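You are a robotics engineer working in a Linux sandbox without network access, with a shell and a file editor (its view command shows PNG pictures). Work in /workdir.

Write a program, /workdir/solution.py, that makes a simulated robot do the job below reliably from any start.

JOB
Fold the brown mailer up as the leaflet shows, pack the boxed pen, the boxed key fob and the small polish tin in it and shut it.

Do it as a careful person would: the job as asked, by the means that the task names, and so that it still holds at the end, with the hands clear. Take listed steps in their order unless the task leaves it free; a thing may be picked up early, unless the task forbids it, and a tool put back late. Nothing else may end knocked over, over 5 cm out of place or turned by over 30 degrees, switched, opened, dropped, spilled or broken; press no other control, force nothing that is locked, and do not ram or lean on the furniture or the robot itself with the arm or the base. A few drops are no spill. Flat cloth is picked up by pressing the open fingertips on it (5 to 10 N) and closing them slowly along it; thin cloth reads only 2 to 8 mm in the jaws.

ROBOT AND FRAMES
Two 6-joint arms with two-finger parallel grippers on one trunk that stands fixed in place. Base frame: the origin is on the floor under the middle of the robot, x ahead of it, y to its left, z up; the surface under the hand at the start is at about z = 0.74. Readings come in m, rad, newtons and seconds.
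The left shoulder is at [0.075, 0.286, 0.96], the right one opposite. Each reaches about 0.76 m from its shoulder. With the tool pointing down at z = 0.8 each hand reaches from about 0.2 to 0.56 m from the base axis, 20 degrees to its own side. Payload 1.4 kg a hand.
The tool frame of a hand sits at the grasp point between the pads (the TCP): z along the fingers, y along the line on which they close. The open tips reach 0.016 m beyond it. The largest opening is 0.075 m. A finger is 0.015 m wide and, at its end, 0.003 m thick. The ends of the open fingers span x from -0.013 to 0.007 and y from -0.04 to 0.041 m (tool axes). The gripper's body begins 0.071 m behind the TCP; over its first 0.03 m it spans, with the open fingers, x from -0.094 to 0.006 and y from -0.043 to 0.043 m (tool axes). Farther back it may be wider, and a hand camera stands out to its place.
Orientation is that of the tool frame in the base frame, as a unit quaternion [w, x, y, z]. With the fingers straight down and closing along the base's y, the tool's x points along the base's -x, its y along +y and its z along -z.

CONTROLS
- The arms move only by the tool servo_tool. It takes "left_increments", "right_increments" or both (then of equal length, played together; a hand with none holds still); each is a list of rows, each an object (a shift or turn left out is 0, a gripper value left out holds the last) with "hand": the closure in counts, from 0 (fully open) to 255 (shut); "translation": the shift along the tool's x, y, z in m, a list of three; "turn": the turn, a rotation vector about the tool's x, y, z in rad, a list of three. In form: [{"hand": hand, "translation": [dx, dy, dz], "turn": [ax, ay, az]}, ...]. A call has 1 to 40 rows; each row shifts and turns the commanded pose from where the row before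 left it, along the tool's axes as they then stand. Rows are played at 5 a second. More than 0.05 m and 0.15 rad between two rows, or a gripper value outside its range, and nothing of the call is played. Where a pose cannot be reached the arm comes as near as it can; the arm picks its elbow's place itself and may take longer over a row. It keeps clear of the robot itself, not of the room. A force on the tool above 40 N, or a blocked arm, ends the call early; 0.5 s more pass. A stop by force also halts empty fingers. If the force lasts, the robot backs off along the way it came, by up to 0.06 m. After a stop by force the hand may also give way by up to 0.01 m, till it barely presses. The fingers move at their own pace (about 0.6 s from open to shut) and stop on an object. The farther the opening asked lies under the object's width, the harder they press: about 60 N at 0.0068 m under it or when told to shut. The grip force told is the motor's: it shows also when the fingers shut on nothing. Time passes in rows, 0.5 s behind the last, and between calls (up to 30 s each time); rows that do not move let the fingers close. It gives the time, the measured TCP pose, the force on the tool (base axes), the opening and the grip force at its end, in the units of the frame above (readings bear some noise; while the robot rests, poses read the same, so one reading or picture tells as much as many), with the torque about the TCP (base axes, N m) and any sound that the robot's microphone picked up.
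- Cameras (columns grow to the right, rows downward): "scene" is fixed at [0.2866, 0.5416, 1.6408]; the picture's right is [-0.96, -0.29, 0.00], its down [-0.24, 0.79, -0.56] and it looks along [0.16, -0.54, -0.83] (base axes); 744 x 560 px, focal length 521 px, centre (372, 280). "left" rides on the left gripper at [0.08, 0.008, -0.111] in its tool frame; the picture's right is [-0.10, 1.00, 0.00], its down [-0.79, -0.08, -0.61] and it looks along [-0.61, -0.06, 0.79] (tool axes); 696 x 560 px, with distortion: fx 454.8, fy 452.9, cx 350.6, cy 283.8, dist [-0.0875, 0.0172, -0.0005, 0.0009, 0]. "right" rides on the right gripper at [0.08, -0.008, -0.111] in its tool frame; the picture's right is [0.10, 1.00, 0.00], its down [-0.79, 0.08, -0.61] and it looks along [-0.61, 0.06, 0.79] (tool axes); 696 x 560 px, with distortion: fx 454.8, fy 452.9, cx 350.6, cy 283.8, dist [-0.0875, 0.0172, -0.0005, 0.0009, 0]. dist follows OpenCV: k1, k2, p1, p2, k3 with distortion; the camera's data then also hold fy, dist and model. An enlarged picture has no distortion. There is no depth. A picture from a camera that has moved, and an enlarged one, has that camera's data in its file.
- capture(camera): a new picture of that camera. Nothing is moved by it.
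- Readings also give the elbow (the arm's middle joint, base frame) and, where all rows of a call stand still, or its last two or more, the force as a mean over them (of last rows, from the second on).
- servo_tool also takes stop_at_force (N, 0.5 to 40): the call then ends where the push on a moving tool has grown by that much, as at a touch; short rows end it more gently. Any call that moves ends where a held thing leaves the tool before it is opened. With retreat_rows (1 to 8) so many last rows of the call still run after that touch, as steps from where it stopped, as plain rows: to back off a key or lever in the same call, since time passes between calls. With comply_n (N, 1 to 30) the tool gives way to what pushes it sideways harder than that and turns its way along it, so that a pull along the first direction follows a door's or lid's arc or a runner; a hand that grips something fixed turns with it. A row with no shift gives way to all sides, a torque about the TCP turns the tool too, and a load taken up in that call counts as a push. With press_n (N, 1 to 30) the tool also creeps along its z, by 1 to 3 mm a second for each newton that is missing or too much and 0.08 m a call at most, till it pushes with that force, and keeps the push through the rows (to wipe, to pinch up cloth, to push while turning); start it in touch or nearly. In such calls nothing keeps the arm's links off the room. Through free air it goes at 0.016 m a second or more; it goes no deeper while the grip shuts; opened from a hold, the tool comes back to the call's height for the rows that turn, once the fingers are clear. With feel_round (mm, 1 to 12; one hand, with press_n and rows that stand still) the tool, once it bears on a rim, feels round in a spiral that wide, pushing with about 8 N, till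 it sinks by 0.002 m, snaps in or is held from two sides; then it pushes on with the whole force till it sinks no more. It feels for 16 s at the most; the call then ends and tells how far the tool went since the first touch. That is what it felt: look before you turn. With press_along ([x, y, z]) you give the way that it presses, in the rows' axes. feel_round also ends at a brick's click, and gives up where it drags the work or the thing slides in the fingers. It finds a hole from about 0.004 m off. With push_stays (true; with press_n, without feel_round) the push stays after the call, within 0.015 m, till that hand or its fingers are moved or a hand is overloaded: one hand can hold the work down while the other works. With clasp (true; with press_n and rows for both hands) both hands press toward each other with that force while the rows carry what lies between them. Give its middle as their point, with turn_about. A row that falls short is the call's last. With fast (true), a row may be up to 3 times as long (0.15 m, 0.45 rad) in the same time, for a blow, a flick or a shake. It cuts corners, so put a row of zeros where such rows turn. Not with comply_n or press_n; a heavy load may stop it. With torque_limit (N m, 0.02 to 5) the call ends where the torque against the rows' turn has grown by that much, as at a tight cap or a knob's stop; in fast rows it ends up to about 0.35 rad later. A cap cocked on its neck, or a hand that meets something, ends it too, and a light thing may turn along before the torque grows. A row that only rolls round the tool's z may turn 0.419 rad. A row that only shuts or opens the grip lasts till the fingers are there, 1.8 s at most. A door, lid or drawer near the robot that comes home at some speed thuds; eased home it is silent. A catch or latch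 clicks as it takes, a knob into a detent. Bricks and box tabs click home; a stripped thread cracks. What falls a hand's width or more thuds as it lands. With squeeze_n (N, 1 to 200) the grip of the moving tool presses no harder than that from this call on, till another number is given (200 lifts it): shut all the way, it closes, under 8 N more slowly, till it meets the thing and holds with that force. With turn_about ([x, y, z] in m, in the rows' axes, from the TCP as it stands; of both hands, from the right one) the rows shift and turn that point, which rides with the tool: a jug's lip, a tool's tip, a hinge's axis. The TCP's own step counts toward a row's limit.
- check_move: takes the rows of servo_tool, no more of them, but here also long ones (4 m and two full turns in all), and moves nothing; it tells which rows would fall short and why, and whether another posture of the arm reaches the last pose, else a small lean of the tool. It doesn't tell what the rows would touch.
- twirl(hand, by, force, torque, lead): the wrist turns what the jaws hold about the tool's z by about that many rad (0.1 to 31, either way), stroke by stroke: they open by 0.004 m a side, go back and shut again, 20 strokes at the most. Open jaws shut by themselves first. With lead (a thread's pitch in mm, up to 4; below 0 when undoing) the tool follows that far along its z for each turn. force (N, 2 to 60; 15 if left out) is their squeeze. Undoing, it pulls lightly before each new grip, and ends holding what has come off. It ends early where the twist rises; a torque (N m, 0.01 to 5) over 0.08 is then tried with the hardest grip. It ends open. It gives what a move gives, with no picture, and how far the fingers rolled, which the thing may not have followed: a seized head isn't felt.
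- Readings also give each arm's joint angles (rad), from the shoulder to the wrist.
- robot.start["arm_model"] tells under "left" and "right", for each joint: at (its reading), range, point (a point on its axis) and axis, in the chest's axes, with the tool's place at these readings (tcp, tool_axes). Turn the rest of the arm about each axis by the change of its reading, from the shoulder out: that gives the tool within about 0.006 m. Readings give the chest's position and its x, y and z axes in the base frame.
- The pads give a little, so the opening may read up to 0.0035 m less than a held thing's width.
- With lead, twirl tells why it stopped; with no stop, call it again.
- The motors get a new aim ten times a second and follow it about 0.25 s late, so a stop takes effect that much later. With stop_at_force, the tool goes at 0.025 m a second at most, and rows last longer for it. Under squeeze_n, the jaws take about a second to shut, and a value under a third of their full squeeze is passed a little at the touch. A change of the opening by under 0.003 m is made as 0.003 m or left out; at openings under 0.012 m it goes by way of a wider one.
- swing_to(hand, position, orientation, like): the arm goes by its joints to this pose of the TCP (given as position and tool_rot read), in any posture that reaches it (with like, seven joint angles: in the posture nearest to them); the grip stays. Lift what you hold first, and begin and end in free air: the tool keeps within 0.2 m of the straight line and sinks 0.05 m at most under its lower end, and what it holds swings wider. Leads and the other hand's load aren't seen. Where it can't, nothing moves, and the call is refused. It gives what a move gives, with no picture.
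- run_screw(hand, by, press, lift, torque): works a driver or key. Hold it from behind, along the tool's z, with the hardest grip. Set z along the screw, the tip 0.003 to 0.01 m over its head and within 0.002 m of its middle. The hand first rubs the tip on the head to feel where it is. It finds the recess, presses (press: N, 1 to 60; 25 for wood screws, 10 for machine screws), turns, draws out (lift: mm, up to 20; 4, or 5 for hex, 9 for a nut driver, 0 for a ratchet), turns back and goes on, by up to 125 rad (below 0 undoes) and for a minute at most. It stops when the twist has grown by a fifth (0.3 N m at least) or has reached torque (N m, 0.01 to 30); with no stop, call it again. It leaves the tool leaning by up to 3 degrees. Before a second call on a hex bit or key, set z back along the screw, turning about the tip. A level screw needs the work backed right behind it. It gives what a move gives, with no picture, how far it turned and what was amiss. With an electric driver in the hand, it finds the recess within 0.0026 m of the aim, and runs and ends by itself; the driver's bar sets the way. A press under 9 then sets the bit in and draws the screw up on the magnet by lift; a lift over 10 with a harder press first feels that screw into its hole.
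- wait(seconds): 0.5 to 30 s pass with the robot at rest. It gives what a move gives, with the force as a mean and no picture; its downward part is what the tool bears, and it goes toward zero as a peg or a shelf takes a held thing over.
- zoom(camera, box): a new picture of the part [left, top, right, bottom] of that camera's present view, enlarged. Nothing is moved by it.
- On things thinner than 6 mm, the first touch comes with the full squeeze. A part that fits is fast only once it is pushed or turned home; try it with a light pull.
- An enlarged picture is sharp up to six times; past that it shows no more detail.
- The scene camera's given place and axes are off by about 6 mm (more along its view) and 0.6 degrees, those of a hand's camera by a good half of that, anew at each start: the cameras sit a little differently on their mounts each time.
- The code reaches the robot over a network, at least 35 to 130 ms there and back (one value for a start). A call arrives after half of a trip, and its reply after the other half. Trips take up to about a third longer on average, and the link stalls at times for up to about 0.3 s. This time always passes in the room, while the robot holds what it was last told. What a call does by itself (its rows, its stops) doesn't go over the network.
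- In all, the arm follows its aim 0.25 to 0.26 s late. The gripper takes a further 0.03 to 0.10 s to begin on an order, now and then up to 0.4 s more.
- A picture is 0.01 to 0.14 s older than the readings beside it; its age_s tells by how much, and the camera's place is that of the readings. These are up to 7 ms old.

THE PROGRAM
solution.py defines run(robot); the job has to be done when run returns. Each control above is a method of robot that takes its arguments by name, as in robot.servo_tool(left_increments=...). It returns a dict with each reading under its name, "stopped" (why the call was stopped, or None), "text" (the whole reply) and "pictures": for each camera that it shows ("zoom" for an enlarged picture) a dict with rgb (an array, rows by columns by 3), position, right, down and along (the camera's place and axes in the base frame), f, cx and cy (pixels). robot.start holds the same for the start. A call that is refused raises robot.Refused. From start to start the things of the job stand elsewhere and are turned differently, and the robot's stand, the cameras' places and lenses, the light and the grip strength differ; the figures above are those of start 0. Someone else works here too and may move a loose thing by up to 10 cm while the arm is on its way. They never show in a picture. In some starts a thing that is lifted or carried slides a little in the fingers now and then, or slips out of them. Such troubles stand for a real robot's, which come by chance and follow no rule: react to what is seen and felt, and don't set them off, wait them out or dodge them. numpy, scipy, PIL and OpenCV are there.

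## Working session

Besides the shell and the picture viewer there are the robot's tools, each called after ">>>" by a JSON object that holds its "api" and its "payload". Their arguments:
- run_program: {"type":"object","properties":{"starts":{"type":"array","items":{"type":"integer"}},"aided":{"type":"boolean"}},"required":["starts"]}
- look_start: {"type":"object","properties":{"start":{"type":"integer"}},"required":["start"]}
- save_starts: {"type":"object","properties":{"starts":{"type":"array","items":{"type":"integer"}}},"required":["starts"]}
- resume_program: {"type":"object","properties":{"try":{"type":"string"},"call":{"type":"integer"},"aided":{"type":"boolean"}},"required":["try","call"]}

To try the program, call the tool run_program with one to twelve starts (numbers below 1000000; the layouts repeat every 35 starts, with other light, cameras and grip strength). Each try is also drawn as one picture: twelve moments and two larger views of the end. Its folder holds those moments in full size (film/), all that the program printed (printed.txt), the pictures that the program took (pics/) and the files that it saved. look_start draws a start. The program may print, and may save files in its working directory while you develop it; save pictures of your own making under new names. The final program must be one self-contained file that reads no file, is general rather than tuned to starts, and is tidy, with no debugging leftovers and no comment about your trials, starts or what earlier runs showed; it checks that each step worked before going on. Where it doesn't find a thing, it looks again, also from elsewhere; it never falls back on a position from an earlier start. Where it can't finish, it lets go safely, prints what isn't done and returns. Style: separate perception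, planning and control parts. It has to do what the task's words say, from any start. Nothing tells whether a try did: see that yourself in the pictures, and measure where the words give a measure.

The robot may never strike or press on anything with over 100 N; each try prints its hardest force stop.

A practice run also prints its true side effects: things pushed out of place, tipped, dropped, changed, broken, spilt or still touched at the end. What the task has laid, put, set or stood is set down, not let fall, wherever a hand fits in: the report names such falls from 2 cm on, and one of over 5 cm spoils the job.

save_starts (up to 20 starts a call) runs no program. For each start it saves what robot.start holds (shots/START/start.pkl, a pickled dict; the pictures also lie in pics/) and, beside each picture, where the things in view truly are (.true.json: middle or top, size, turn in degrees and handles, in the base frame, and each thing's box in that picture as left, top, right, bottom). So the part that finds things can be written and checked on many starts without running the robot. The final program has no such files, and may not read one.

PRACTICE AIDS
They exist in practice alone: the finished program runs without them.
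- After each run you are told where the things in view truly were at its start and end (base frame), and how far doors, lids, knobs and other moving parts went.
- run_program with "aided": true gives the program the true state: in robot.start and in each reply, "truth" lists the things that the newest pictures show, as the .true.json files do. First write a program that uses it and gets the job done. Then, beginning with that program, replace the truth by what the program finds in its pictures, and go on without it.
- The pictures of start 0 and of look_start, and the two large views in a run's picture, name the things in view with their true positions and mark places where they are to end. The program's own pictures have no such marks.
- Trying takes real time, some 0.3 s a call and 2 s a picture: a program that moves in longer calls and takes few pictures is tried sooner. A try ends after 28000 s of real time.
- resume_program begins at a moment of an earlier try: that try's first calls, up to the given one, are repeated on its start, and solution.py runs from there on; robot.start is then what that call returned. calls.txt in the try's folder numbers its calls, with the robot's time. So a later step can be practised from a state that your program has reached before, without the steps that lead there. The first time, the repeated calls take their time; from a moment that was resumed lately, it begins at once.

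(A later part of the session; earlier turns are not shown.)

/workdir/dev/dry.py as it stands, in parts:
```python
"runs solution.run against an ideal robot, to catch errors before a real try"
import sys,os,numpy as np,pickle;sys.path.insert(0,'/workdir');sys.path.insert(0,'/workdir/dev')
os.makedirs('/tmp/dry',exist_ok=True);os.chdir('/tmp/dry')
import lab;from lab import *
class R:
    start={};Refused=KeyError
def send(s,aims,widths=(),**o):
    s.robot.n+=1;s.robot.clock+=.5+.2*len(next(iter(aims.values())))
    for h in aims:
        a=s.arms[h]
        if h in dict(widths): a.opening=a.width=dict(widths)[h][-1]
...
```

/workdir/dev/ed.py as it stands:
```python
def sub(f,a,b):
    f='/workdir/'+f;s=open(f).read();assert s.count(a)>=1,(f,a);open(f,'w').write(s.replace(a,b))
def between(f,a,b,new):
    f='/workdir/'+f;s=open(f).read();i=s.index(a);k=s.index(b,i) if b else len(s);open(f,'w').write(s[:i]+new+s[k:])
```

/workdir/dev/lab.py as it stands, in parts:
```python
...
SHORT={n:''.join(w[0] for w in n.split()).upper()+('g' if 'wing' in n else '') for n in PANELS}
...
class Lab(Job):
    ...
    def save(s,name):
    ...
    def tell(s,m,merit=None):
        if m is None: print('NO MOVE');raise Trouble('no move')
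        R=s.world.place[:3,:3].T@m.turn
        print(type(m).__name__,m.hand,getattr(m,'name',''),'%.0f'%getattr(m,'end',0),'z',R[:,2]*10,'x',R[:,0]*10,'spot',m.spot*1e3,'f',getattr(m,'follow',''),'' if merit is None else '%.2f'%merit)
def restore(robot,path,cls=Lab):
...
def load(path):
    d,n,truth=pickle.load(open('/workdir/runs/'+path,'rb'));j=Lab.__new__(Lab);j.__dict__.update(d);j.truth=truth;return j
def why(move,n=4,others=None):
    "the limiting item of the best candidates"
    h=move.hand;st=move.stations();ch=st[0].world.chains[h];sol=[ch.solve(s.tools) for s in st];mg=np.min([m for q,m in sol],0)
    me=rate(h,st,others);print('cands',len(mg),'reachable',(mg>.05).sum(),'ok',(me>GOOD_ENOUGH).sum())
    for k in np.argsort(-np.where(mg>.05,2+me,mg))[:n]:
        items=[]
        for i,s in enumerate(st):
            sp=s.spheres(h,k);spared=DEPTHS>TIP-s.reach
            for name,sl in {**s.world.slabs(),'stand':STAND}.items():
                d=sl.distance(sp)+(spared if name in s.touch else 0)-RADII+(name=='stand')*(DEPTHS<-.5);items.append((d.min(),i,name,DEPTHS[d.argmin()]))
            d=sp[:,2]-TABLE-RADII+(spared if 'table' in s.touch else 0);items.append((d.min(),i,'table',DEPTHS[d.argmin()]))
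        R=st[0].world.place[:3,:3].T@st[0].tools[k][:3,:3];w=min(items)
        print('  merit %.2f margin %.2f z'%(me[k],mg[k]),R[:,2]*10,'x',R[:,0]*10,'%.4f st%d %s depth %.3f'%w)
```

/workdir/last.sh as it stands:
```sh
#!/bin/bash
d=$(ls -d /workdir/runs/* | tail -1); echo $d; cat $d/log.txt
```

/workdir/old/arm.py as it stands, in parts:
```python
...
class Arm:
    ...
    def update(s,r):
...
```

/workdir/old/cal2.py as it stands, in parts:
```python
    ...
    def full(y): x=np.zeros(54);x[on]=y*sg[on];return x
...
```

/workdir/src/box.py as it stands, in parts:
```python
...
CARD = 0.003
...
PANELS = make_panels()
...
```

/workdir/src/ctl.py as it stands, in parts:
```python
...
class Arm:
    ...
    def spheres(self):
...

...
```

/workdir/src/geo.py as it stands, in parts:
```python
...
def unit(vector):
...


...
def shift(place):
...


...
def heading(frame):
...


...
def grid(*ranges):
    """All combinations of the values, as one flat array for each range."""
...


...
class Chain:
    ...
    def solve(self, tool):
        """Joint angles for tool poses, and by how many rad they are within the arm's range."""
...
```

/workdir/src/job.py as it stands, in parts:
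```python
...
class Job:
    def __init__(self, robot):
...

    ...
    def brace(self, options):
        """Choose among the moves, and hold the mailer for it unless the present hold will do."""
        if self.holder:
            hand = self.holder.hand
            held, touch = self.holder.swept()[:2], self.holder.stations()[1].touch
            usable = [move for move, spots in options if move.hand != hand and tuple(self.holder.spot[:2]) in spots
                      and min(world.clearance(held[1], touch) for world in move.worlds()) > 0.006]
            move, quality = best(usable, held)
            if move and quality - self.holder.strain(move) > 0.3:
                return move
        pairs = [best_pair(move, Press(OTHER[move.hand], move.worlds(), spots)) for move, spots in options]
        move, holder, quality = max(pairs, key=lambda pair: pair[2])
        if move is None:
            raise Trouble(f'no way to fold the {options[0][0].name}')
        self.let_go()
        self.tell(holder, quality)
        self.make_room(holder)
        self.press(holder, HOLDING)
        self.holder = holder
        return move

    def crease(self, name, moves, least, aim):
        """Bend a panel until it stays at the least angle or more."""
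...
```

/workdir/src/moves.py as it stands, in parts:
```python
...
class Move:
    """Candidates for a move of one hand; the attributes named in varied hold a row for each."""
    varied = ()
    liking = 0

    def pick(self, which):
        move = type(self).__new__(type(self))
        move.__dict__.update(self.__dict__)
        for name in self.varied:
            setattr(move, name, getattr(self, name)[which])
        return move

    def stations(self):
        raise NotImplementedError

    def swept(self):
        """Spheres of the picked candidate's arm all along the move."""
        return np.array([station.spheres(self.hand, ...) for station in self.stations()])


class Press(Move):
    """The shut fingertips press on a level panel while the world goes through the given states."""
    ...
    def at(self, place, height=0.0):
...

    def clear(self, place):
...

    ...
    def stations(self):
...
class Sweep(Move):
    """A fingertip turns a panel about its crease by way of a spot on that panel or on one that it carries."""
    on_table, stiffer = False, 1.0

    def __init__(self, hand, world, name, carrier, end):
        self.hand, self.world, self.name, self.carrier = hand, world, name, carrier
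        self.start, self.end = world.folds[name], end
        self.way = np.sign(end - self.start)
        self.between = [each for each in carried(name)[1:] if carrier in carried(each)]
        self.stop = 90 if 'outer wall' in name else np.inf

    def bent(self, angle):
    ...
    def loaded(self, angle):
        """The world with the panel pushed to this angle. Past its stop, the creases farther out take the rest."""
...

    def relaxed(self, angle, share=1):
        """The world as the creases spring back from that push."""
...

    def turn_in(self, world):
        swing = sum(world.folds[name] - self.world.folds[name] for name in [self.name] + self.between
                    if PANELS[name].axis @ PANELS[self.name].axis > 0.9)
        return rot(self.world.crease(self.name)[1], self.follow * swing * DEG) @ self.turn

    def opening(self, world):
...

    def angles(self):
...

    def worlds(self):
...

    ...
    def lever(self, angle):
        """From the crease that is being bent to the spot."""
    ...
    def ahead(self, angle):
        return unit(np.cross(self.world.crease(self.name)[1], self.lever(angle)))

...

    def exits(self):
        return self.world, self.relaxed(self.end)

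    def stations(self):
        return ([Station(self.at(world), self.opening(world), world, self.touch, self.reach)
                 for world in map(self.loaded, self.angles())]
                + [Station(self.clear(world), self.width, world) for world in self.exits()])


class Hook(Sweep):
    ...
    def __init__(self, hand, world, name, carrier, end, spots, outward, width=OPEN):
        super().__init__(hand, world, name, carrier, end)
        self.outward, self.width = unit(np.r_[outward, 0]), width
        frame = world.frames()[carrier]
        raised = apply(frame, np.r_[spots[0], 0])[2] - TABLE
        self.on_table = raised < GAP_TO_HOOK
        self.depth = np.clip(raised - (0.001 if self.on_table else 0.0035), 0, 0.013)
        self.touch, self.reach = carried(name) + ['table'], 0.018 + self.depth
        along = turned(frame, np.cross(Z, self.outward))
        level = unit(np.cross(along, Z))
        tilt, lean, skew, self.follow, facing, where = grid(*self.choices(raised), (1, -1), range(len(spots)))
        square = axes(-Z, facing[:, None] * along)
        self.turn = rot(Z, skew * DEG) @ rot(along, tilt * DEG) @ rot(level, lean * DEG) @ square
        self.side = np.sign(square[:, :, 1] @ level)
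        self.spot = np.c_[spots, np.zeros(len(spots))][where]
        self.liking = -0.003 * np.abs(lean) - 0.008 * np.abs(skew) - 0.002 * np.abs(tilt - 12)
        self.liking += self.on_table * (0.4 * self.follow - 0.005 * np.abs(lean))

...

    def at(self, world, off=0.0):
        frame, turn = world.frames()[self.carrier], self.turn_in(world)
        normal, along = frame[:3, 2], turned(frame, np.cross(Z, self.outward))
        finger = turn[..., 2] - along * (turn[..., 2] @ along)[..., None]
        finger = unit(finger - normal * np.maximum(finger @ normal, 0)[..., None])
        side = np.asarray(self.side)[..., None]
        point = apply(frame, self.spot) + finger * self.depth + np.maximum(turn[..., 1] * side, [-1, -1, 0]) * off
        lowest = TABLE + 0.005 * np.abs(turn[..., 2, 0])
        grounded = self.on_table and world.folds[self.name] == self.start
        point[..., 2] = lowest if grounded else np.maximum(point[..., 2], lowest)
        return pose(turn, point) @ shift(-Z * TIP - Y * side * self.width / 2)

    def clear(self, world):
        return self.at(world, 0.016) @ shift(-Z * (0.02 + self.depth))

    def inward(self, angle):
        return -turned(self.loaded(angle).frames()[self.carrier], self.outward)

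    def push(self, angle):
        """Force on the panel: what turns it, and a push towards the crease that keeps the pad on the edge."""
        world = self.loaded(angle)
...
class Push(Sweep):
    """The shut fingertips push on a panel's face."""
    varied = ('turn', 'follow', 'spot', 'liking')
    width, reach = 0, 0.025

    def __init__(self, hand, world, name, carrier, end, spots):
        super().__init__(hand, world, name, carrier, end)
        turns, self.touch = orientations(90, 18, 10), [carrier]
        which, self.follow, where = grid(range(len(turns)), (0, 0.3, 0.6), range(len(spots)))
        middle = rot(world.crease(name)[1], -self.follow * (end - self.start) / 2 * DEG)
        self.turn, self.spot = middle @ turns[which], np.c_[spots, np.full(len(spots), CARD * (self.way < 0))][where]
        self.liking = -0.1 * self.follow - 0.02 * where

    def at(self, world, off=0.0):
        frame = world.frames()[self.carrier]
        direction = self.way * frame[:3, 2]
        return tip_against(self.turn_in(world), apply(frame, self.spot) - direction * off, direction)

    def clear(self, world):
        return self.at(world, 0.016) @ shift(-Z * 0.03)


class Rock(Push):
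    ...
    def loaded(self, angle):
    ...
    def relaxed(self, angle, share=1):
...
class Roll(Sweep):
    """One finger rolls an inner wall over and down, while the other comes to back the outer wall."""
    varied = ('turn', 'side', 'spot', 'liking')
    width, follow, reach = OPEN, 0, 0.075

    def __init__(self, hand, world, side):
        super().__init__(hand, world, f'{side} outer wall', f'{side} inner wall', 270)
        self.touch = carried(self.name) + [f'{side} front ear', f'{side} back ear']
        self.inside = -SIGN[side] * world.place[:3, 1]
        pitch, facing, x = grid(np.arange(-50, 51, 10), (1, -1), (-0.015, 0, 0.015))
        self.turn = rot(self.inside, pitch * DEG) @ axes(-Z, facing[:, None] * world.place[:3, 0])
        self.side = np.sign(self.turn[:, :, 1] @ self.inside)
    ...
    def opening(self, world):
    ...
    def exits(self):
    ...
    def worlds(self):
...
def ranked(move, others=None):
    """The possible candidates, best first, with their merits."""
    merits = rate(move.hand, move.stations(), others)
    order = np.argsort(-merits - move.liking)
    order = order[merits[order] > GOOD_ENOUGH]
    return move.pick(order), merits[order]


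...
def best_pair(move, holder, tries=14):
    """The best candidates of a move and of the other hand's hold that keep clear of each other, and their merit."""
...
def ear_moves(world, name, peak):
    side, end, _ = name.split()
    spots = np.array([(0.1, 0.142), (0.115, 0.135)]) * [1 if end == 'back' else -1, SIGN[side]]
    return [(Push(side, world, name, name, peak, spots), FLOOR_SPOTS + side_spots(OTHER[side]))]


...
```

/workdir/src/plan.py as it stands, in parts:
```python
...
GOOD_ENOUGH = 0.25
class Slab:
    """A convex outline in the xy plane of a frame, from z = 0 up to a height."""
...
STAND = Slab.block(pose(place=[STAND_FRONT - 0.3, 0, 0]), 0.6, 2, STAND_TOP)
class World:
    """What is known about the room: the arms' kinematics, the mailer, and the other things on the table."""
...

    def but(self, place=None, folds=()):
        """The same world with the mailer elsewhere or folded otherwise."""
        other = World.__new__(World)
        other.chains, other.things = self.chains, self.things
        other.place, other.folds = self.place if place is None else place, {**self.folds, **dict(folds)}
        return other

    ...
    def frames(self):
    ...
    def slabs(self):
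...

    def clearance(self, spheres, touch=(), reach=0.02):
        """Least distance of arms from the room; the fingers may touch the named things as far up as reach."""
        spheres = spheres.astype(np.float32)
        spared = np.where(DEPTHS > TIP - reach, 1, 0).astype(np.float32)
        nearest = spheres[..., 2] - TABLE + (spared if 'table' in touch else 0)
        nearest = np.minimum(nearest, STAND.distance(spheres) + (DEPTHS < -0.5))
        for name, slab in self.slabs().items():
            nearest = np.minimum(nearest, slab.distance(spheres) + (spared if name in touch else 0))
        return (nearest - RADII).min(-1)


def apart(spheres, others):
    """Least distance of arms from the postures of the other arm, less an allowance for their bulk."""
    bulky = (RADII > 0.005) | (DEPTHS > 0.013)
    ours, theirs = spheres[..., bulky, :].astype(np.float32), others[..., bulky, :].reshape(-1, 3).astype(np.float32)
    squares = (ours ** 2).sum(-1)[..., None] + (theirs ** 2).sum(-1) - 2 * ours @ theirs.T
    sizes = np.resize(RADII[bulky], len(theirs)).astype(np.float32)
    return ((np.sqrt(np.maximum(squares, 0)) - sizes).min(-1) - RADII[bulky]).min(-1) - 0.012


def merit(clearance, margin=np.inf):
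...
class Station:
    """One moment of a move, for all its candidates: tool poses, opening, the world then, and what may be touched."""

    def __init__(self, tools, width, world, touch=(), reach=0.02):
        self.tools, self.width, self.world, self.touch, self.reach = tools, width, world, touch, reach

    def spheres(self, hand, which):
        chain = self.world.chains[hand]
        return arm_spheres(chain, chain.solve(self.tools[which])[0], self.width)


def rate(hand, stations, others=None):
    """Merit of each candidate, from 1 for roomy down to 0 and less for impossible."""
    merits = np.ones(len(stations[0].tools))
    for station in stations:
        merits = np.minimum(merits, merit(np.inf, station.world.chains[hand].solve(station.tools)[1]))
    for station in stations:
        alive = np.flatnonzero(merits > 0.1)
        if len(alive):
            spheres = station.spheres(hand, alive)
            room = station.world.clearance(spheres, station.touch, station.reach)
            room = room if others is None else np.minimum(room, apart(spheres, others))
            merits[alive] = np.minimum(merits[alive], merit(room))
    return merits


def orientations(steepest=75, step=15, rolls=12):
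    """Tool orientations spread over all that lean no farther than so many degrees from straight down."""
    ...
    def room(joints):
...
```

```bash
cd /workdir; ./last.sh | cut -c1-170
```

```text
/workdir/runs/046_start17
Rock left back wall 12 z [ 3.  -0.8 -9.5] x [-0.3 10.  -0.9] spot [160.  20.   3.] f 0.0 
Prop right front wall 42 z [ 5.7 -0.  -8.2] x [ -0. -10.   0.] spot [-131.5  -75.     0. ] f 0 
Press left  0 z [-4.3 -4.3 -7.9] x [ 0.8  8.6 -5.1] spot [ 10. -80.   3.] f  
  in 113 218s [0.7 1.6 3.4] F[-0.6  0.   0.8] k1.0 (0.404 0.140 0.742 y15 t0) BW=29
  stage 114 220s [-0.6  2.2  1.2] F[-0.7 -0.1  1.2] k1.0 (0.407 0.141 0.761 y15 t18) BW=29
  under 118 227s [-0.2 -0.1 -1.3] F[ 0.8 -0.2 -0.6] k1.0 (0.407 0.141 0.761 y15 t18) BW=29
  off 120 231s [-1.4  4.9 -4.7] F[-1.9 -0.3  2.2] k2.0 (0.407 0.141 0.761 y15 t18) BW=29
  pressed 124 238s [ -7.   -1.5 -12.8] F[-0.6 -0.6  3. ] k1.0 (0.403 0.140 0.741 y15 t0) FW=15 BW=29
  stage 126 241s [-11.4  -2.5 -13.4] F[3.3 0.4 3. ] k1.0 (0.403 0.140 0.741 y15 t0) FW=29 BW=29
  off 128 245s [ 0.   1.6 -1.9] F[-0.7 -0.3  1.2] k1.5 (0.403 0.140 0.741 y15 t0) FW=11 BW=29
  propped 130 245s  (0.403 0.140 0.741 y15 t0) FW=11 BW=29
CK prop 130
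Press right  0 z [ 3.   3.  -9.1] x [-5.9  8.1  0.7] spot [ -20. -165.    3.] f  0.35
Hook left back wall 154 z [-0.1 -2.6 -9.7] x [-0.3 -9.7  2.6] spot [234.5 119.5   0. ] f 0.0 
  in 143 274s [ 4.8  0.4 -0.2] F[-2.9 -0.6 -0.4] k1.0 (0.403 0.140 0.741 y15 t0) FW=11 BW=29
  stage 144 276s [1.5 3.3 0.8] F[-0.9 -1.  -0.8] k1.0 (0.403 0.140 0.742 y15 t0) FW=11 BW=48
  stage 145 278s [ 0.5  5.7 -0.2] F[-1.1 -1.9 -1.8] k1.1 (0.403 0.140 0.742 y15 t0) FW~10 BW=64 L=3 LLWg=2
  stage 146 280s [-1.4  5.4 -1.1] F[-1.3 -2.  -2.1] k1.2 (0.403 0.140 0.742 y15 t0) FW~10 BW~78 L=5 LLWg=3
  stage 147 282s [-2.3  5.6 -1.7] F[-1.  -2.3 -2.7] k1.1 (0.403 0.140 0.742 y15 t0) FW~10 BW~91 L=6 LLWg=4
  stage 148 283s [ 0.9  6.  -1.8] F[-1.  -2.3 -2.6] k0.9 (0.403 0.140 0.742 y15 t0) FW~10 BW~103 L=6 LLWg=4
  stage 149 285s [ 0.3  6.  -1.4] F[-0.9 -2.5 -3. ] k0.9 (0.403 0.140 0.742 y15 t0) FW~10 BW~116 L=6 LLWg=5
  stage 150 286s [-1.6  6.  -3.5] F[-0.8 -2.1 -2.2] k0.9 (0.403 0.140 0.742 y15 t0) FW~10 BW~131 L=6 LLWg=5
  stage 151 288s [3.4 6.2 0.5] F[-0.2 -3.9 -6.6] k0.6 (0.403 0.140 0.742 y15 t0) FW~10 BW~137 L=12 LLWg=11 RBE=-2
  stage 152 290s [7.1 5.7 2. ] F[ -0.6  -6.3 -10.5] k0.8 (0.403 0.140 0.742 y15 t0) FW~10 BW~140 L=24 LLWg=13 RBE=-7
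  settled 154 291s [ 2.   3.6 -2. ] F[ -1.2  -7.9 -10.7] k1.5 (0.403 0.140 0.742 y15 t0) FW~10 BW~141 L=25 LLWg=13 RBE=-10
  off 156 296s [-0.1  3.   0.6] F[-0.1 -0.   0.9] k1.5 (0.403 0.140 0.742 y15 t0) FW=11 BW~78 L=10
CK back 158
Press right  0 z [ 3.   7.  -6.4] x [-9.5  1.5 -2.8] spot [-10. -80.   3.] f  0.69
Hook left front wall 90 z [ 3.  -5.  -8.1] x [ 1.7  8.7 -4.7] spot [-131.5  -75.     0. ] f 0.15 
  in 170 322s [-1.9  0.7  1.5] F[ 2.4 -1.  -2.4] k1.0 (0.403 0.140 0.741 y15 t0) FW=11 BW=78 L=10
  stage 171 323s [-5.1  2.2 -4.4] F[1.8 1.1 4.1] k1.0 (0.403 0.141 0.741 y15 t0) FW=36 BW=78 L=10
  stage 172 325s [2.9 2.7 2.6] F[ 5.4 -4.2 -9.5] k1.2 (0.403 0.141 0.741 y15 t0) FW=76 BW=78 L=10
  stage 173 326s [-1.5  1.9  1.8] F[ 3.5 -0.5 -2. ] k1.1 (0.403 0.141 0.741 y15 t0) FW=90 BW=78 L=10
  off 175 330s [ 0.9  1.9 -0.1] F[ 0.4 -0.8 -2.1] k1.2 (0.403 0.141 0.741 y15 t0) FW=44 BW=78 L=10
Press right  0 z [ 1.1  4.1 -9.1] x [-9.3  3.7  0.6] spot [  20. -165.    3.] f  0.61
Hook left front wall 154 z [ 2.6 -0.  -9.7] x [-0. 10. -0.] spot [-131.5  -40.     0. ] f 0.0 
  in 189 354s [-1.  -0.3  1.8] F[ 0.6 -0.2 -0.4] k1.0 (0.403 0.141 0.742 y15 t0) FW=44 BW=78 L=10
  stage 190 356s [-1.4  1.5 -0.1] F[ 3.2  0.8 -3.4] k1.0 (0.403 0.141 0.742 y15 t0) FW=73 BW=78 L=10
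  stage 191 358s [-1.1  3.8  2.3] F[ 3.4 -0.7 -1.1] k1.1 (0.407 0.144 0.742 y13 t0) FW=98 BW=78 L=10
  stage 192 359s [1.7 2.7 3.7] F[ 1.9 -0.3 -1.9] k1.1 (0.407 0.144 0.742 y13 t0) FW=129 BW=78 L=10
  stage 193 361s [-2.7  2.4 11.6] F[ 3.7 -0.4 -7.9] k1.3 (0.407 0.144 0.742 y13 t0) FW=139 BW=78 L=10 LFE=-4 RFE=-5
  settled 195 362s [0.1 0.6 6.6] F[  5.2  -1.9 -12.9] k2.2 (0.407 0.144 0.741 y13 t0) FW=144 BW=78 L=10 LFE=-13 RFE=-13
  off 197 366s [0.7 2.  1.2] F[-0.3 -0.2  0.6] k2.2 (0.407 0.144 0.742 y13 t0) FW=78 BW=78 L=10 LFE=-3 RFE=-3
Hook left front wall 162 z [ 5.  -0.  -8.7] x [-0. 10. -0.] spot [-131.5   75.     0. ] f 0.0 
  in 204 374s [ 0.4 -0.2  3.7] F[ 1.8  0.3 -2.7] k1.0 (0.407 0.144 0.742 y13 t0) FW=78 BW~79 L~8 LFE=-3 RFE=-3
  stage 205 376s [0.7 0.5 3.6] F[ 2.2  0.2 -1.9] k1.0 (0.407 0.144 0.742 y13 t0) FW=107 BW~79 L~8 LFE=-3 RFE=-3
  stage 206 378s [0.9 1.  3.8] F[ 2.6  0.  -3.4] k1.1 (0.407 0.144 0.742 y13 t0) FW=135 BW=78 L~10 LFE=-3 RFE=-3
  stage 207 379s [-1.7  3.4  9.2] F[  5.8  -0.1 -10.4] k1.7 (0.428 0.151 0.741 y7 t0) FW=143 BW=76 L~9 LFE=-11 RFE=-11
  settled 209 381s [0.6 2.3 3.6] F[  8.8  -0.9 -16.3] k2.2 (0.428 0.151 0.741 y7 t0) FW=148 BW=76 L~9 LFE=-22 RFE=-22
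  off 211 385s [0.8 1.6 0.7] F[-0.5 -0.2  0.2] k2.2 (0.428 0.151 0.742 y7 t0) FW=84 BW=76 L~10 LFE=-8 RFE=-8
CK front 213
Press left  0 z [ 2.4 -5.6 -7.9] x [-9.7 -2.  -1.5] spot [-10. -30.   3.] f  0.45
Push right right back ear 154 z [ 1.3  6.4 -7.5] x [-8.2  5.   2.8] spot [ 115. -135.    0.] f 0.3 
  in 224 406s [-0.9 -2.7 -4.5] F[-0.1  0.3 -1.1] k1.0 (0.428 0.151 0.741 y7 t0) FW=84 BW=76 L=10 LFE=-8 RFE=-8 RBE=4
  stage 225 408s [-5.1 -0.  -3.9] F[-0.8  1.4 -0.3] k1.0 (0.428 0.151 0.741 y7 t0) FW=84 BW=79 L=6 LFE=-8 RFE=-8 RBE=37
  stage 226 410s [-4.4 -0.6 -5.2] F[ 0.1  1.8 -0.4] k0.8 (0.428 0.151 0.741 y7 t0) FW=84 BW=79 L=6 LFE=-8 RFE=-8 RBE=65
  stage 227 412s [-2.  -0.3 -5.1] F[ 1.2  2.4 -1.5] k0.8 (0.428 0.151 0.741 y7 t0) FW=84 BW=77 L=6 LFE=-8 RFE=-8 RBE=97
  stage 228 413s [0.6 4.4 1.3] F[ 1.5  1.8 -4. ] k0.8 (0.428 0.151 0.741 y7 t0) FW=84 BW=62 L=6 LFE=-8 RFE=-8 RBE=123
  stage 229 415s [3.6 0.2 6. ] F[ 1.1  0.9 -1.8] k0.5 (0.428 0.151 0.741 y7 t0) FW=83 BW=56 L=6 LFE=-8 RFE=-8 RBE=137
  settled 231 416s [ 0.7 -1.1 -2.3] F[ 1.   1.2 -2.8] k0.5 (0.428 0.151 0.741 y7 t0) FW=83 BW=56 L=6 LFE=-8 RFE=-8 RBE=138
  off 233 420s [-0.5  0.3 -4.5] F[-0.9 -1.1  1.4] k0.5 (0.428 0.151 0.741 y7 t0) FW=83 BW=56 L=6 LFE=-8 RFE=-8 RBE=75
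Push right right front ear 154 z [ 3.1  5.4 -7.8] x [-3.  -7.3 -6.2] spot [-115. -135.    0.] f 0.3 
  in 239 430s [-1.   0.9  2.2] F[ 0.  -0.1 -0.4] k1.0 (0.428 0.151 0.741 y7 t0) FW=83 BW=56 L=6 LFE=-8 RFE=-5 RBE=75
  stage 240 432s [9.3 7.5 9.8] F[ 0.6 -0.3 -0.1] k1.0 (0.428 0.151 0.741 y7 t0) FW=106 BW=56 L=6 LFE=-8 RFE=4 RBE=75
  stage 241 434s [-7.6  1.8  1.3] F[ 1.7  1.5 -2.1] k0.5 (0.428 0.151 0.742 y7 t0) FW=108 BW=56 L=6 LFE=-8 RFE=5 RBE=75
  stage 242 435s [-16.1  -1.3  -1.6] F[ 1.9  1.3 -0.9] k0.6 (0.428 0.151 0.741 y7 t0) FW=108 BW=56 L=6 LFE=-8 RFE=5 RBE=75
  stage 243 437s [-14.1  -1.7  -0.5] F[ 1.3  1.7 -1.8] k0.7 (0.428 0.151 0.741 y7 t0) FW=108 BW=56 L=6 LFE=-8 RBE=75
  stage 244 438s [-8.3  0.3  0.8] F[ 0.1  0.3 -0.2] k0.5 (0.428 0.151 0.741 y7 t0) FW=105 BW=56 L=6 LFE=-8 RBE=75
  settled 246 440s [-5.9  1.5  0.2] F[ 0.8  0.6 -1.9] k0.5 (0.428 0.151 0.741 y7 t0) FW=107 BW=56 L=6 LFE=-8 RBE=75
  off 248 444s [-1.3  4.8 -1.2] F[ 0.1 -1.  -0.4] k0.5 (0.428 0.151 0.741 y7 t0) FW=84 BW=56 L=6 LFE=-8 RBE=75
Press left  0 z [ 1.7 -3.9 -9.1] x [-8.6 -5.1  0.6] spot [ 10. -80.   3.] f  0.31
Push right right front ear 174 z [-2.3  5.4 -8.1] x [-6.1  5.7  5.5] spot [-115. -135.    0.] f 0.0 
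  in 263 470s [-3.4  0.3  0.4] F[ 0.5 -0.3  0.6] k1.0 (0.428 0.151 0.741 y7 t0) FW=87 BW=56 L=6 LFE=-8 RFE=9 RBE=75
  stage 264 472s [-1.1 -1.1  1.9] F[ 1.4  1.1 -0. ] k1.0 (0.428 0.151 0.741 y7 t0) FW=97 BW=56 L=6 LFE=-8 RFE=17 RBE=75
  stage 265 473s [-15.6 -10.5   1. ] F[ 3.   5.1 -2. ] k1.1 (0.428 0.151 0.742 y7 t0) FW=97 BW=56 L=6 LFE=-8 RFE=17 RBE=75
  stage 266 475s [-21.6 -22.5   1. ] F[ 3.  11.7 -3.2] k2.2 (0.429 0.153 0.742 y6 t0) FW=97 BW=56 L=6 LFE=-8 RFE=18 RBE=75
  stage 267 476s [-18.9 -30.8   2. ] F[ 2.  15.6 -6.6] k2.2 (0.433 0.159 0.741 y5 t0) FW=97 BW=57 L=6 LFE=-8 RFE=18 RBE=75
  stage 268 478s [-20.4  -4.6  13.7] F[ 0.3  5.8 -4.5] k2.2 (0.437 0.164 0.741 y2 t0) FW=91 BW=57 L=6 LFE=-8 RFE=3 RBE=75
  stage 269 480s [-13.4 -11.2  15. ] F[ 0.5  7.1 -7.2] k1.2 (0.437 0.164 0.741 y2 t0) FW=86 BW=57 L=6 LFE=-8 RFE=2 RBE=75
  settled 271 481s [-10.8  -8.1  14.3] F[  4.5  16.5 -15.2] k0.6 (0.439 0.165 0.741 y1 t0) FW=88 BW=57 L=6 LFE=-8 RFE=2 RBE=75
  off 273 485s [-2.2  2.2 -4.3] F[-0.1 -1.1  0.7] k0.6 (0.440 0.165 0.741 y0 t0) FW=84 BW=58 L=6 LFE=-8 RFE=3 RBE=75
CK fail 275
  File "solution.py", line 9, in run
    for n in ('right back ear','right front ear','left back ear','left front ear'): j.crease(n,ear_moves,75,85)
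                                                                                    ~~~~~~~~^^^^^^^^^^^^^^^^^^^
  File "/workdir/src/job.py", line 138, in crease
    move = self.brace(moves(self.world, name, peak))
  File "/workdir/src/job.py", line 124, in brace
    raise Trouble(f'no way to fold the {options[0][0].name}')
geo.Trouble: no way to fold the right front ear

real 308
```

```bash
cd /workdir; python3 - <<'E'
import sys;sys.path.insert(0,'dev')
from ed import *
sub('src/moves.py',"[(0.1, 0.142), (0.115, 0.135)]","[(0.078, 0.146), (0.086, 0.146)]")
sub('src/moves.py',"self.liking = -0.1 * self.follow - 0.02 * where","self.liking = -0.1 * self.follow - 0.1 * where")
E
cat > solution.py <<'E'
import sys; sys.path.insert(0,'/workdir/dev')
from lab import *
@quiet
def run(robot):
    j=restore(robot,'046_start17/ck_front.pkl');w=j.world;b=j.body
    for n in ('right back ear','right front ear','left back ear','left front ear'): j.crease(n,ear_moves,72,85);j.save(SHORT[n])
E
python3 dev/dry.py
```

```text
EXC Trouble('no way to fold the left front ear')
Press left  0 z [ 2.4 -5.6 -7.9] x [-9.7 -2.  -1.5] spot [-10. -30.   3.] f  0.30
Push right right back ear 154 z [ 0.9  8.6 -5.1] x [-9.9  1.3  0.5] spot [  78. -146.    0.] f 0.3 
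CK RBE 230
Press left  0 z [ 1.7 -3.9 -9.1] x [-0.  -9.2  3.9] spot [ 10. -30.   3.] f  0.30
Push right right front ear 154 z [ 1.   8.  -5.9] x [-9.5  2.6  2. ] spot [ -78. -146.    0.] f 0.0 
CK RFE 247
Press right  0 z [ 2.5  3.4 -9.1] x [-6.7 -6.1 -4.2] spot [-10. -30.   3.] f  0.23
Push left left back ear 154 z [ 2.1 -8.3 -5.2] x [-9.8 -1.4 -1.7] spot [ 78. 146.   0.] f 0.3 
CK LBE 265
CK fail 265
  File "/workdir/solution.py", line 6, in run
    for n in ('right back ear','right front ear','left back ear','left front ear'): j.crease(n,ear_moves,72,85);j.save(SHORT[n])
                                                                                    ~~~~~~~~^^^^^^^^^^^^^^^^^^^
  File "/workdir/src/job.py", line 138, in crease
    move = self.brace(moves(self.world, name, peak))
  File "/workdir/src/job.py", line 124, in brace
    raise Trouble(f'no way to fold the {options[0][0].name}')
geo.Trouble: no way to fold the left front ear

real 13
```

```bash
cd /workdir; cat > /tmp/t.py <<'E'
import sys;sys.path.insert(0,'/workdir/dev')
from lab import *
j=load('046_start17/ck_front.pkl');w=j.world;print(w.place[:3,3],heading(w.place)/DEG)
w.folds.update({f'{s} {e} ear':85 for s,e in (('right','back'),('right','front'),('left','back'))})
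m,sp=ear_moves(w,'left front ear',154)[0];why(m)
p=Press('right',m.worlds(),sp);why(p)
mm,q=ranked(m);pp,qq=ranked(p);print(len(q),len(qq),q[:5],qq[:5])
for k in (0,1,2):
    if k<len(q):
        one=mm.pick(k);j.tell(one);held=np.array([s.spheres('right',...) for s in pp.stations()[:2]]);a=apart(held,one.swept());print(a.max(1)*1e3,a.min(0).max()*1e3)
E
python3 /tmp/t.py
```

```text
[0.4 0.2 0.7] 7.0
cands 4440 reachable 809 ok 0
  merit 0.21 margin 0.56 z [ 2.2 -7.8 -5.9] x [-6.8 -5.5  4.8] 0.0030 st8 left front ear depth -0.011
  merit 0.15 margin 0.19 z [ 4.4 -4.4 -7.9] x [ 1.2 -8.4  5.3] 0.0021 st0 left front ear depth -0.011
  merit 0.15 margin 0.19 z [ 4.4 -4.4 -7.9] x [ 1.2 -8.4  5.3] 0.0021 st0 left front ear depth -0.011
  merit 0.10 margin 0.27 z [ 3.1 -0.4 -9.5] x [4.2 9.  1. ] -0.0076 st7 front wall depth -0.036
cands 31620 reachable 7566 ok 1638Traceback (most recent call last):
  File "/tmp/t.py", line 6, in <module>
    p=Press('right',m.worlds(),sp);why(p)
                                   ~~~^^^
  File "/workdir/dev/lab.py", line 95, in why
    R=st[0].world.place[:3,:3].T@st[0].tools[k][:3,:3];w=min(items)
      ~~~~~~~~~~~~~~~~~^^^^^^^
TypeError: 'NoneType' object is not subscriptable
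```

```bash
cd /workdir; python3 - <<'E'
import sys;sys.path.insert(0,'dev')
from ed import *
between('src/plan.py',"    def clearance(self, spheres","def apart(","""    def clearance(self, spheres, touch=(), reach=0.02, overlap=1.0):
        \"\"\"Least distance of arms from the room. As far up as reach, the fingers may overlap the named things.\"\"\"
        spheres, radii = spheres.astype(np.float32), RADII.astype(np.float32)
        distances = {name: slab.distance(spheres) - radii for name, slab in self.slabs().items()}
        distances['table'] = spheres[..., 2] - TABLE - radii
        nearest = STAND.distance(spheres) - radii + (DEPTHS < -0.5)
        for name, distance in distances.items():
            if name in touch:
                distance = np.where(DEPTHS > TIP - reach, 8 * (distance + overlap), distance)
            nearest = np.minimum(nearest, distance)
        return nearest.min(-1)


""")
between('src/plan.py',"    def __init__(self, tools, width, world, touch=()","    def spheres(self, hand, which)","""    def __init__(self, tools, width, world, *contact):
        self.tools, self.width, self.world, self.contact = tools, width, world, contact

""")
sub('src/plan.py',"station.world.clearance(spheres, station.touch, station.reach)","station.world.clearance(spheres, *station.contact)")
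sub('src/moves.py',"self.opening(world), world, self.touch, self.reach)","self.opening(world), world, self.touch, self.reach, self.overlap)")
sub('src/moves.py',"    on_table, stiffer = False, 1.0\n","    on_table, stiffer, overlap = False, 1.0, 1.0\n")
sub('src/moves.py',"    width, reach = 0, 0.025\n","    width, reach, overlap = 0, 0.045, 0.002\n")
sub('src/moves.py',"grid(range(len(turns)), (0, 0.3, 0.6), range(len(spots)))","grid(range(len(turns)), (0, 0.3, 0.6, 0.9), range(len(spots)))")
sub('src/job.py',"held, touch = self.holder.swept()[:2], self.holder.stations()[1].touch","held, contact = self.holder.swept()[:2], self.holder.stations()[1].contact")
sub('src/job.py',"world.clearance(held[1], touch)","world.clearance(held[1], *contact)")
between('dev/lab.py',"def why(",None,'''def why(move,n=3,others=None):
    "the limiting item of the best candidates"
    h=move.hand;st=move.stations();ch=st[0].world.chains[h];sol=[ch.solve(s.tools) for s in st];mg=np.min([m for q,m in sol],0)
    me=rate(h,st,others);print('cands',len(mg),'reachable',(mg>.05).sum(),'ok',(me>GOOD_ENOUGH).sum())
    for k in np.argsort(-np.where(mg>.05,2+me,mg))[:n]:
        items=[]
        for i,s in enumerate(st):
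            sp=s.spheres(h,k);touch,reach,ov=s.contact+((),.02,1)[len(s.contact):]
            D={name:sl.distance(sp)-RADII for name,sl in s.world.slabs().items()};D['table']=sp[:,2]-TABLE-RADII;D['stand']=STAND.distance(sp)-RADII+(DEPTHS<-.5)
            for name,d in D.items():
                if name in touch: d=np.where(DEPTHS>TIP-reach,8*(d+ov),d)
                items.append((d.min(),i,name,DEPTHS[d.argmin()]))
        R=st[-1].world.place[:3,:3].T@st[0].tools[k][:3,:3];w=min(items)
        print('  merit %.2f margin %.2f z'%(me[k],mg[k]),R[:,2]*10,'x',R[:,0]*10,'%.4f st%d %s depth %.3f'%w)
''')
E
python3 /tmp/t.py; python3 dev/dry.py
```

```text
[0.4 0.2 0.7] 7.0
cands 5920 reachable 906 ok 2
  merit 0.62 margin 0.19 z [ 4.4 -4.4 -7.9] x [ 1.2 -8.4  5.3] 0.0102 st8 left front ear depth -0.036
  merit 0.55 margin 0.19 z [ 4.4 -4.4 -7.9] x [ 1.2 -8.4  5.3] 0.0086 st9 stand depth -0.165
  merit 0.15 margin 0.08 z [ 5.4  2.5 -8. ] x [-0.6 -9.4 -3.4] 0.0021 st8 tuck flap depth -1.000
cands 31620 reachable 7566 ok 1638
  merit 0.92 margin 0.48 z [ 0.9 -1.1 -9.9] x [-9.9  1.2 -1. ] 0.0220 st1 right outer wall depth -0.011
  merit 0.92 margin 0.38 z [-0.2 -2.7 -9.6] x [-4.6  8.6 -2.3] 0.0220 st1 right outer wall depth -0.011
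  merit 0.92 margin 0.39 z [-0.9 -1.3 -9.9] x [-3.9  9.2 -0.8] 0.0220 st1 right outer wall depth -0.011
2 1638 [0.5 0.6] [0.9 0.9 0.9 0.9 0.9]
Push left left front ear 154 z [ 4.4 -4.4 -7.9] x [ 1.2 -8.4  5.3] spot [-78. 146.   0.] f 0.3 
[278.3 221.5] 221.49402403831482
Push left left front ear 154 z [ 4.4 -4.4 -7.9] x [ 1.2 -8.4  5.3] spot [-86. 146.   0.] f 0.3 
[278.8 222.5] 222.5037863254547
EXC Trouble('no way to fold the right back ear')
CK fail 213
  File "/workdir/solution.py", line 6, in run
    for n in ('right back ear','right front ear','left back ear','left front ear'): j.crease(n,ear_moves,72,85);j.save(SHORT[n])
                                                                                    ~~~~~~~~^^^^^^^^^^^^^^^^^^^
  File "/workdir/src/job.py", line 138, in crease
    move = self.brace(moves(self.world, name, peak))
  File "/workdir/src/job.py", line 124, in brace
    raise Trouble(f'no way to fold the {options[0][0].name}')
geo.Trouble: no way to fold the right back ear

real 0
```

```bash
cd /workdir; python3 - <<'E'
import sys;sys.path.insert(0,'dev')
from ed import *
between('src/plan.py',"    for station in stations:\n        alive","    return merits\n","""    for station in stations:
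        alive, dead = np.split(np.argsort(-merits), [max(np.sum(merits > 0.1), 200)])
        spheres = station.spheres(hand, alive)
        room = station.world.clearance(spheres, *station.contact)
        room = room if others is None else np.minimum(room, apart(spheres, others))
        merits[alive], merits[dead] = np.minimum(merits[alive], merit(room)), -1
""")
sub('src/plan.py',"    for station in stations:\n        alive","    for station in stations if len(merits) else ():\n        alive")
sub('src/moves.py',"""    varied = ()
    liking = 0
""","""    varied, refinements = (), ()
    liking = 0
""")
sub('src/moves.py',"return rot(self.world.crease(self.name)[1], self.follow * swing * DEG) @ self.turn","return rot(self.follow, swing * DEG) @ self.turn")
sub('src/moves.py',"""        self.way = np.sign(end - self.start)
""","""        self.way, self.axis = np.sign(end - self.start), world.crease(name)[1]
""")
sub('src/moves.py',"return unit(np.cross(self.world.crease(self.name)[1], self.lever(angle)))","return unit(np.cross(self.axis, self.lever(angle)))")
sub('src/moves.py',"        tilt, lean, skew, self.follow, facing, where = grid(","        tilt, lean, skew, follow, facing, where = grid(")
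sub('src/moves.py',"        self.side = np.sign(square[:, :, 1] @ level)\n","        self.side, self.follow = np.sign(square[:, :, 1] @ level), np.outer(follow, self.axis)\n")
sub('src/moves.py',"(0.4 * self.follow - 0.005","(0.4 * follow - 0.005")
between('src/moves.py',"    width, reach, overlap = 0, 0.045, 0.002\n","    def at(self, world, off=0.0):\n        frame = world.frames()[self.carrier]\n        direction = self.way","""    refinements = 0.15, 0.1, 0.06
    width, reach, overlap = 0, 0.045, 0.002

    def __init__(self, hand, world, name, carrier, end, spots):
        super().__init__(hand, world, name, carrier, end)
        turns, self.touch = orientations(90, 18, 10), [carrier]
        which, follow, where = grid(range(len(turns)), (0, 0.3, 0.6, 0.9), range(len(spots)))
        self.follow, self.liking = np.outer(follow, self.axis), -0.1 * follow - 0.1 * where
        self.turn = rot(self.follow, (self.start - end) / 2 * DEG) @ turns[which]
        self.spot = np.c_[spots, np.full(len(spots), CARD * (self.way < 0))][where]

    def scattered(self, spread, copies=16):
        \"\"\"The candidates, each along with others like it.\"\"\"
        move = self.pick(np.repeat(np.arange(len(self.turn)), copies))
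        first, last = np.random.default_rng(0).normal(0, spread, (2, len(move.turn), 3))
        first[::copies] = last[::copies] = 0
        move.turn = rot(first) @ move.turn
        move.follow = move.follow + (last - first) / max(abs(self.end - self.start) * DEG, 1)
        return move

""")
sub('src/moves.py',"    width, follow, reach = OPEN, 0, 0.075","    width, follow, reach = OPEN, np.zeros(3), 0.075")
sub('src/moves.py',"""    merits = rate(move.hand, move.stations(), others)
    order""","""    merits = rate(move.hand, move.stations(), others)
    for spread in move.refinements:
        move = move.pick(np.argsort(-merits - move.liking)[:30]).scattered(spread)
        merits = rate(move.hand, move.stations(), others)
    order""")
sub('dev/lab.py',"'f',getattr(m,'follow',''),","'f%.2f'%np.linalg.norm(getattr(m,'follow',0)),")
E
python3 dev/dry.py
```

```text
EXC Trouble('no way to fold the right back ear')
CK fail 213
  File "/workdir/solution.py", line 6, in run
    for n in ('right back ear','right front ear','left back ear','left front ear'): j.crease(n,ear_moves,72,85);j.save(SHORT[n])
                                                                                    ~~~~~~~~^^^^^^^^^^^^^^^^^^^
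  File "/workdir/src/job.py", line 138, in crease
    move = self.brace(moves(self.world, name, peak))
  File "/workdir/src/job.py", line 124, in brace
    raise Trouble(f'no way to fold the {options[0][0].name}')
geo.Trouble: no way to fold the right back ear

real 1
```

```bash
cd /workdir; cat > /tmp/t.py <<'E'
import sys;sys.path.insert(0,'/workdir/dev')
from lab import *
j=load('046_start17/ck_front.pkl');w=j.world;print(w.place[:3,3],heading(w.place)/DEG)
for n in ('right back ear','right front ear','left back ear','left front ear'):
    m,sp=ear_moves(w,n,154)[0];t=time.time()
    merits=rate(m.hand,m.stations())
    for s in m.refinements:
        m=m.pick(np.argsort(-merits-m.liking)[:30]).scattered(s);merits=rate(m.hand,m.stations())
    print(n,time.time()-t);why(m,2)
    a,b,q=best_pair(ear_moves(w,n,154)[0][0],Press(OTHER[m.hand],m.worlds(),sp));print(q)
    w.folds[n]=85
E
python3 /tmp/t.py
```

```text
[0.4 0.2 0.7] 7.0
right back ear 0.7285346984863281
cands 480 reachable 335 ok 0
  merit 0.11 margin 0.06 z [ 0.3  9.6 -2.8] x [-9.2 -0.9 -3.8] 0.0016 st0 right back ear depth 0.007
  merit 0.05 margin 0.15 z [ 0.5  9.7 -2.4] x [-9.4 -0.3 -3.3] 0.0007 st0 right back ear depth 0.007
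-inf
right front ear 0.6514573097229004
cands 480 reachable 454 ok 327
  merit 0.66 margin 0.17 z [ 6.9  2.5 -6.8] x [-2.9  9.6  0.6] 0.0111 st8 right back ear depth -0.051
  merit 0.63 margin 0.34 z [ 6.2  3.6 -7. ] x [-4.4  9.   0.7] 0.0104 st8 right wall top depth -0.079
0.5935387513309707
left back ear 0.5584917068481445
cands 480 reachable 339 ok 10
  merit 0.32 margin 0.08 z [-1.3 -6.7 -7.3] x [-9.4 -1.5  3.1] 0.0047 st0 left back ear depth 0.007
  merit 0.32 margin 0.07 z [-1.4 -6.6 -7.4] x [-9.2 -1.8  3.4] 0.0050 st0 left back ear depth -0.001
0.2796062311896163
left front ear 0.855837345123291
cands 480 reachable 461 ok 332
  merit 0.74 margin 0.31 z [ 3.6 -5.4 -7.6] x [ 2.3 -7.4  6.3] 0.0132 st8 left front ear depth -0.036
  merit 0.73 margin 0.29 z [ 3.6 -5.2 -7.8] x [ 2.9 -7.3  6.2] 0.0131 st8 left front ear depth -0.036
0.577411084025383
```

```bash
cd /workdir; python3 - <<'E'
import sys;sys.path.insert(0,'dev')
from ed import *
between('src/plan.py',"    def clearance(self, spheres","def apart(","""    def clearance(self, spheres, touch=(), reach=0.02):
        \"\"\"Least distance of arms from the room; the fingers may touch the named things as far up as reach.\"\"\"
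        spheres = spheres.astype(np.float32)
        spared = np.where(DEPTHS > TIP - reach, 1, 0).astype(np.float32)
        nearest = spheres[..., 2] - TABLE + (spared if 'table' in touch else 0)
        nearest = np.minimum(nearest, STAND.distance(spheres) + (DEPTHS < -0.5))
        for name, slab in self.slabs().items():
            nearest = np.minimum(nearest, slab.distance(spheres) + (spared if name in touch else 0))
        return (nearest - RADII).min(-1)


""")
sub('src/plan.py',"""    def but(self, place=None, folds=()):
        \"\"\"The same world with the mailer elsewhere or folded otherwise.\"\"\"
        other = World.__new__(World)
        other.chains, other.things = self.chains, self.things
""","""    def but(self, place=None, folds=(), things=()):
        \"\"\"The same world with the mailer elsewhere or folded otherwise, or with more things.\"\"\"
        other = World.__new__(World)
        other.chains, other.things = self.chains, {**self.things, **dict(things)}
""")
sub('src/moves.py',"""        return ([Station(self.at(world), self.opening(world), world, self.touch, self.reach, self.overlap)
                 for world in map(self.loaded, self.angles())]
""","""        return ([self.station(self.loaded(angle)) for angle in self.angles()]
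""")
sub('src/moves.py',"""    def exits(self):
        return self.world, self.relaxed(self.end)
""","""    def exits(self):
        return self.world, self.relaxed(self.end)

    def station(self, world):
        return Station(self.at(world), self.opening(world), world, self.touch, self.reach)
""")
sub('src/moves.py',"    on_table, stiffer, overlap = False, 1.0, 1.0\n","    on_table, stiffer = False, 1.0\n")
sub('src/moves.py',"    width, reach, overlap = 0, 0.045, 0.002\n","    width, reach = 0, 0.04\n")
sub('src/moves.py',"""    def clear(self, world):
        return self.at(world, 0.016) @ shift(-Z * 0.03)
""","""    def clear(self, world):
        return self.at(world, 0.016) @ shift(-Z * 0.03)

    def station(self, world):
        \"\"\"The finger's flank may meet the panel's edge, but must not reach far through its plane.\"\"\"
        frame = world.frames()[self.carrier] @ shift(Z * (0.012 if self.way > 0 else -0.029))
        return super().station(world.but(things={'beyond': Slab(frame, PANELS[self.carrier].sides, 0.02)}))
""")
sub('dev/lab.py',"touch,reach,ov=s.contact+((),.02,1)[len(s.contact):]","touch,reach=s.contact+((),.02)[len(s.contact):]")
sub('dev/lab.py',"8*(d+ov)","d+1")
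E
python3 /tmp/t.py
```

```text
[0.4 0.2 0.7] 7.0
right back ear 1.149526834487915
cands 480 reachable 370 ok 286
  merit 0.50 margin 0.12 z [ 0.8  8.7 -4.8] x [-9.7  1.8  1.6] 0.0077 st0 beyond depth -0.001
  merit 0.50 margin 0.17 z [ 0.9  9.2 -3.9] x [-10.    0.9  -0.2] 0.0077 st0 table depth -0.079
0.46604233893294844
right front ear 0.8385133743286133
cands 480 reachable 474 ok 373
  merit 0.64 margin 0.22 z [ 4.3  3.3 -8.4] x [-3.2  9.3  2. ] 0.0106 st8 right front ear depth -0.036
  merit 0.64 margin 0.19 z [ 4.   2.9 -8.7] x [-2.9  9.4  1.8] 0.0105 st0 beyond depth 0.007
0.5259167493320953
left back ear 0.6941437721252441
cands 480 reachable 412 ok 347
  merit 0.59 margin 0.14 z [-1.4 -5.4 -8.3] x [-9.2 -2.3  3. ] 0.0096 st0 beyond depth -0.001
  merit 0.59 margin 0.14 z [-0.6 -7.7 -6.3] x [-9.7 -1.1  2.2] 0.0096 st0 beyond depth -0.001
0.5710763167926323
left front ear 1.2448742389678955
cands 480 reachable 471 ok 367
  merit 0.69 margin 0.27 z [ 4.2 -5.  -7.6] x [ 0.1 -8.3  5.6] 0.0119 st0 beyond depth 0.013
  merit 0.69 margin 0.24 z [ 4.  -4.3 -8.1] x [ 0.3 -8.8  4.8] 0.0118 st0 beyond depth 0.013
0.5754298983850752
```

>>> {"api": "resume_program", "payload": {"try": "runs/046_start17", "call": 213, "aided": true}}

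```text
start 17: the program ran to its end; ended at 515 s after 78 calls; force stops 0; side effects: mb box is still touched; picture: runs/047_start17/film.png
truly, at the start (base frame, m): brown mailer middle [0.341, 0.09, 0.741], turned -69.0 degrees; boxed pen middle [0.413, -0.265, 0.766], turned -139.0 degrees; brown mailer inside top [0.345, 0.092, 0.743], turned -69.0 degrees; boxed key fob middle [0.37, -0.329, 0.766], turned -139.0 degrees; small polish tin middle [0.29, -0.226, 0.766], turned -139.0 degrees; brown mailer front wall middle [0.251, 0.055, 0.741], turned to 0.0 degrees (shut 90.0, open 0.0); order board middle [0.365, -0.267, 0.749], turned -139.0 degrees; brown mailer right front ear middle [0.299, -0.064, 0.741], turned to -0.0 degrees (shut 90.0, open 0.0); brown mailer right outer wall middle [0.392, -0.039, 0.741], turned to 0.0 degrees (shut 90.0, open 0.0); brown mailer left front ear middle [0.206, 0.174, 0.741], turned to -0.0 degrees (shut 90.0, open 0.0); brown mailer right inner wall middle [0.42, -0.111, 0.741], turned to 0.0 degrees (shut 90.0, open 0.0); brown mailer right wall top middle [0.406, -0.076, 0.741], turned to 0.0 degrees (shut 90.0, open 0.0); brown mailer back wall middle [0.432, 0.125, 0.741], turned to -0.0 degrees (shut 90.0, open 0.0); brown mailer left outer wall middle [0.291, 0.219, 0.741], turned to 0.0 degrees (shut 90.0, open 0.0); brown mailer right back ear middle [0.477, 0.006, 0.741], turned to 0.0 degrees (shut 90.0, open 0.0); brown mailer left wall top middle [0.276, 0.256, 0.741], turned to 0.0 degrees (shut 90.0, open 0.0)
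truly, at the end (base frame, m): brown mailer middle [0.428, 0.151, 0.741], turned -84.0 degrees; boxed pen middle [0.413, -0.265, 0.766], turned -139.0 degrees; brown mailer inside top [0.432, 0.151, 0.743], turned -84.0 degrees; boxed key fob middle [0.37, -0.329, 0.766], turned -139.0 degrees; small polish tin middle [0.29, -0.226, 0.766], turned -139.0 degrees; brown mailer front wall middle [0.357, 0.143, 0.775], turned to 73.3 degrees (shut 90.0, open 0.0); brown mailer left front ear middle [0.372, 0.247, 0.782], turned to 87.0 degrees (shut 90.0, open 0.0); brown mailer left outer wall middle [0.412, 0.289, 0.741], turned to 0.0 degrees (shut 90.0, open 0.0); brown mailer left wall top middle [0.408, 0.328, 0.742], turned to 0.0 degrees (shut 90.0, open 0.0); brown mailer left inner wall middle [0.403, 0.366, 0.742], turned to -0.0 degrees (shut 90.0, open 0.0); brown mailer left back ear middle [0.473, 0.26, 0.785], turned to 83.7 degrees (shut 90.0, open 0.0); brown mailer back wall middle [0.508, 0.16, 0.771], turned to 57.2 degrees (shut 90.0, open 0.0); brown mailer right front ear middle [0.394, 0.04, 0.782], turned to 77.1 degrees (shut 90.0, open 0.0); brown mailer right back ear middle [0.496, 0.053, 0.785], turned to 78.5 degrees (shut 90.0, open 0.0); brown mailer right outer wall middle [0.443, 0.013, 0.741], turned to -0.0 degrees (shut 90.0, open 0.0); brown mailer left lid wing middle [0.537, 0.283, 0.856], turned to 1.4 degrees (shut 90.0, open 0.0)
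truly, parts that move: brown mailer front wall turns from 90 (shut) to 0 (open) degrees: 0 at the start, 0 to 147.5 on the way, 73.3 at the end; brown mailer right front ear turns from 90 (shut) to 0 (open) degrees: -0 at the start, -22.4 to 149.7 on the way, 77.1 at the end; brown mailer right outer wall turns from 90 (shut) to 0 (open) degrees: 0 at the start, 0 to 0.6 on the way, -0 at the end; brown mailer left front ear turns from 90 (shut) to 0 (open) degrees: -0 at the start, -22.4 to 87 on the way, 87 at the end; brown mailer right inner wall turns from 90 (shut) to 0 (open) degrees: 0 at the start, 0 to 0 on the way, -0 at the end; brown mailer right wall top turns from 90 (shut) to 0 (open) degrees: 0 at the start, 0 to 0.5 on the way, 0.5 at the end; brown mailer back wall turns from 90 (shut) to 0 (open) degrees: -0 at the start, -0 to 78.6 on the way, 57.2 at the end; brown mailer left outer wall turns from 90 (shut) to 0 (open) degrees: 0 at the start, 0 to 0.1 on the way, 0 at the end
```

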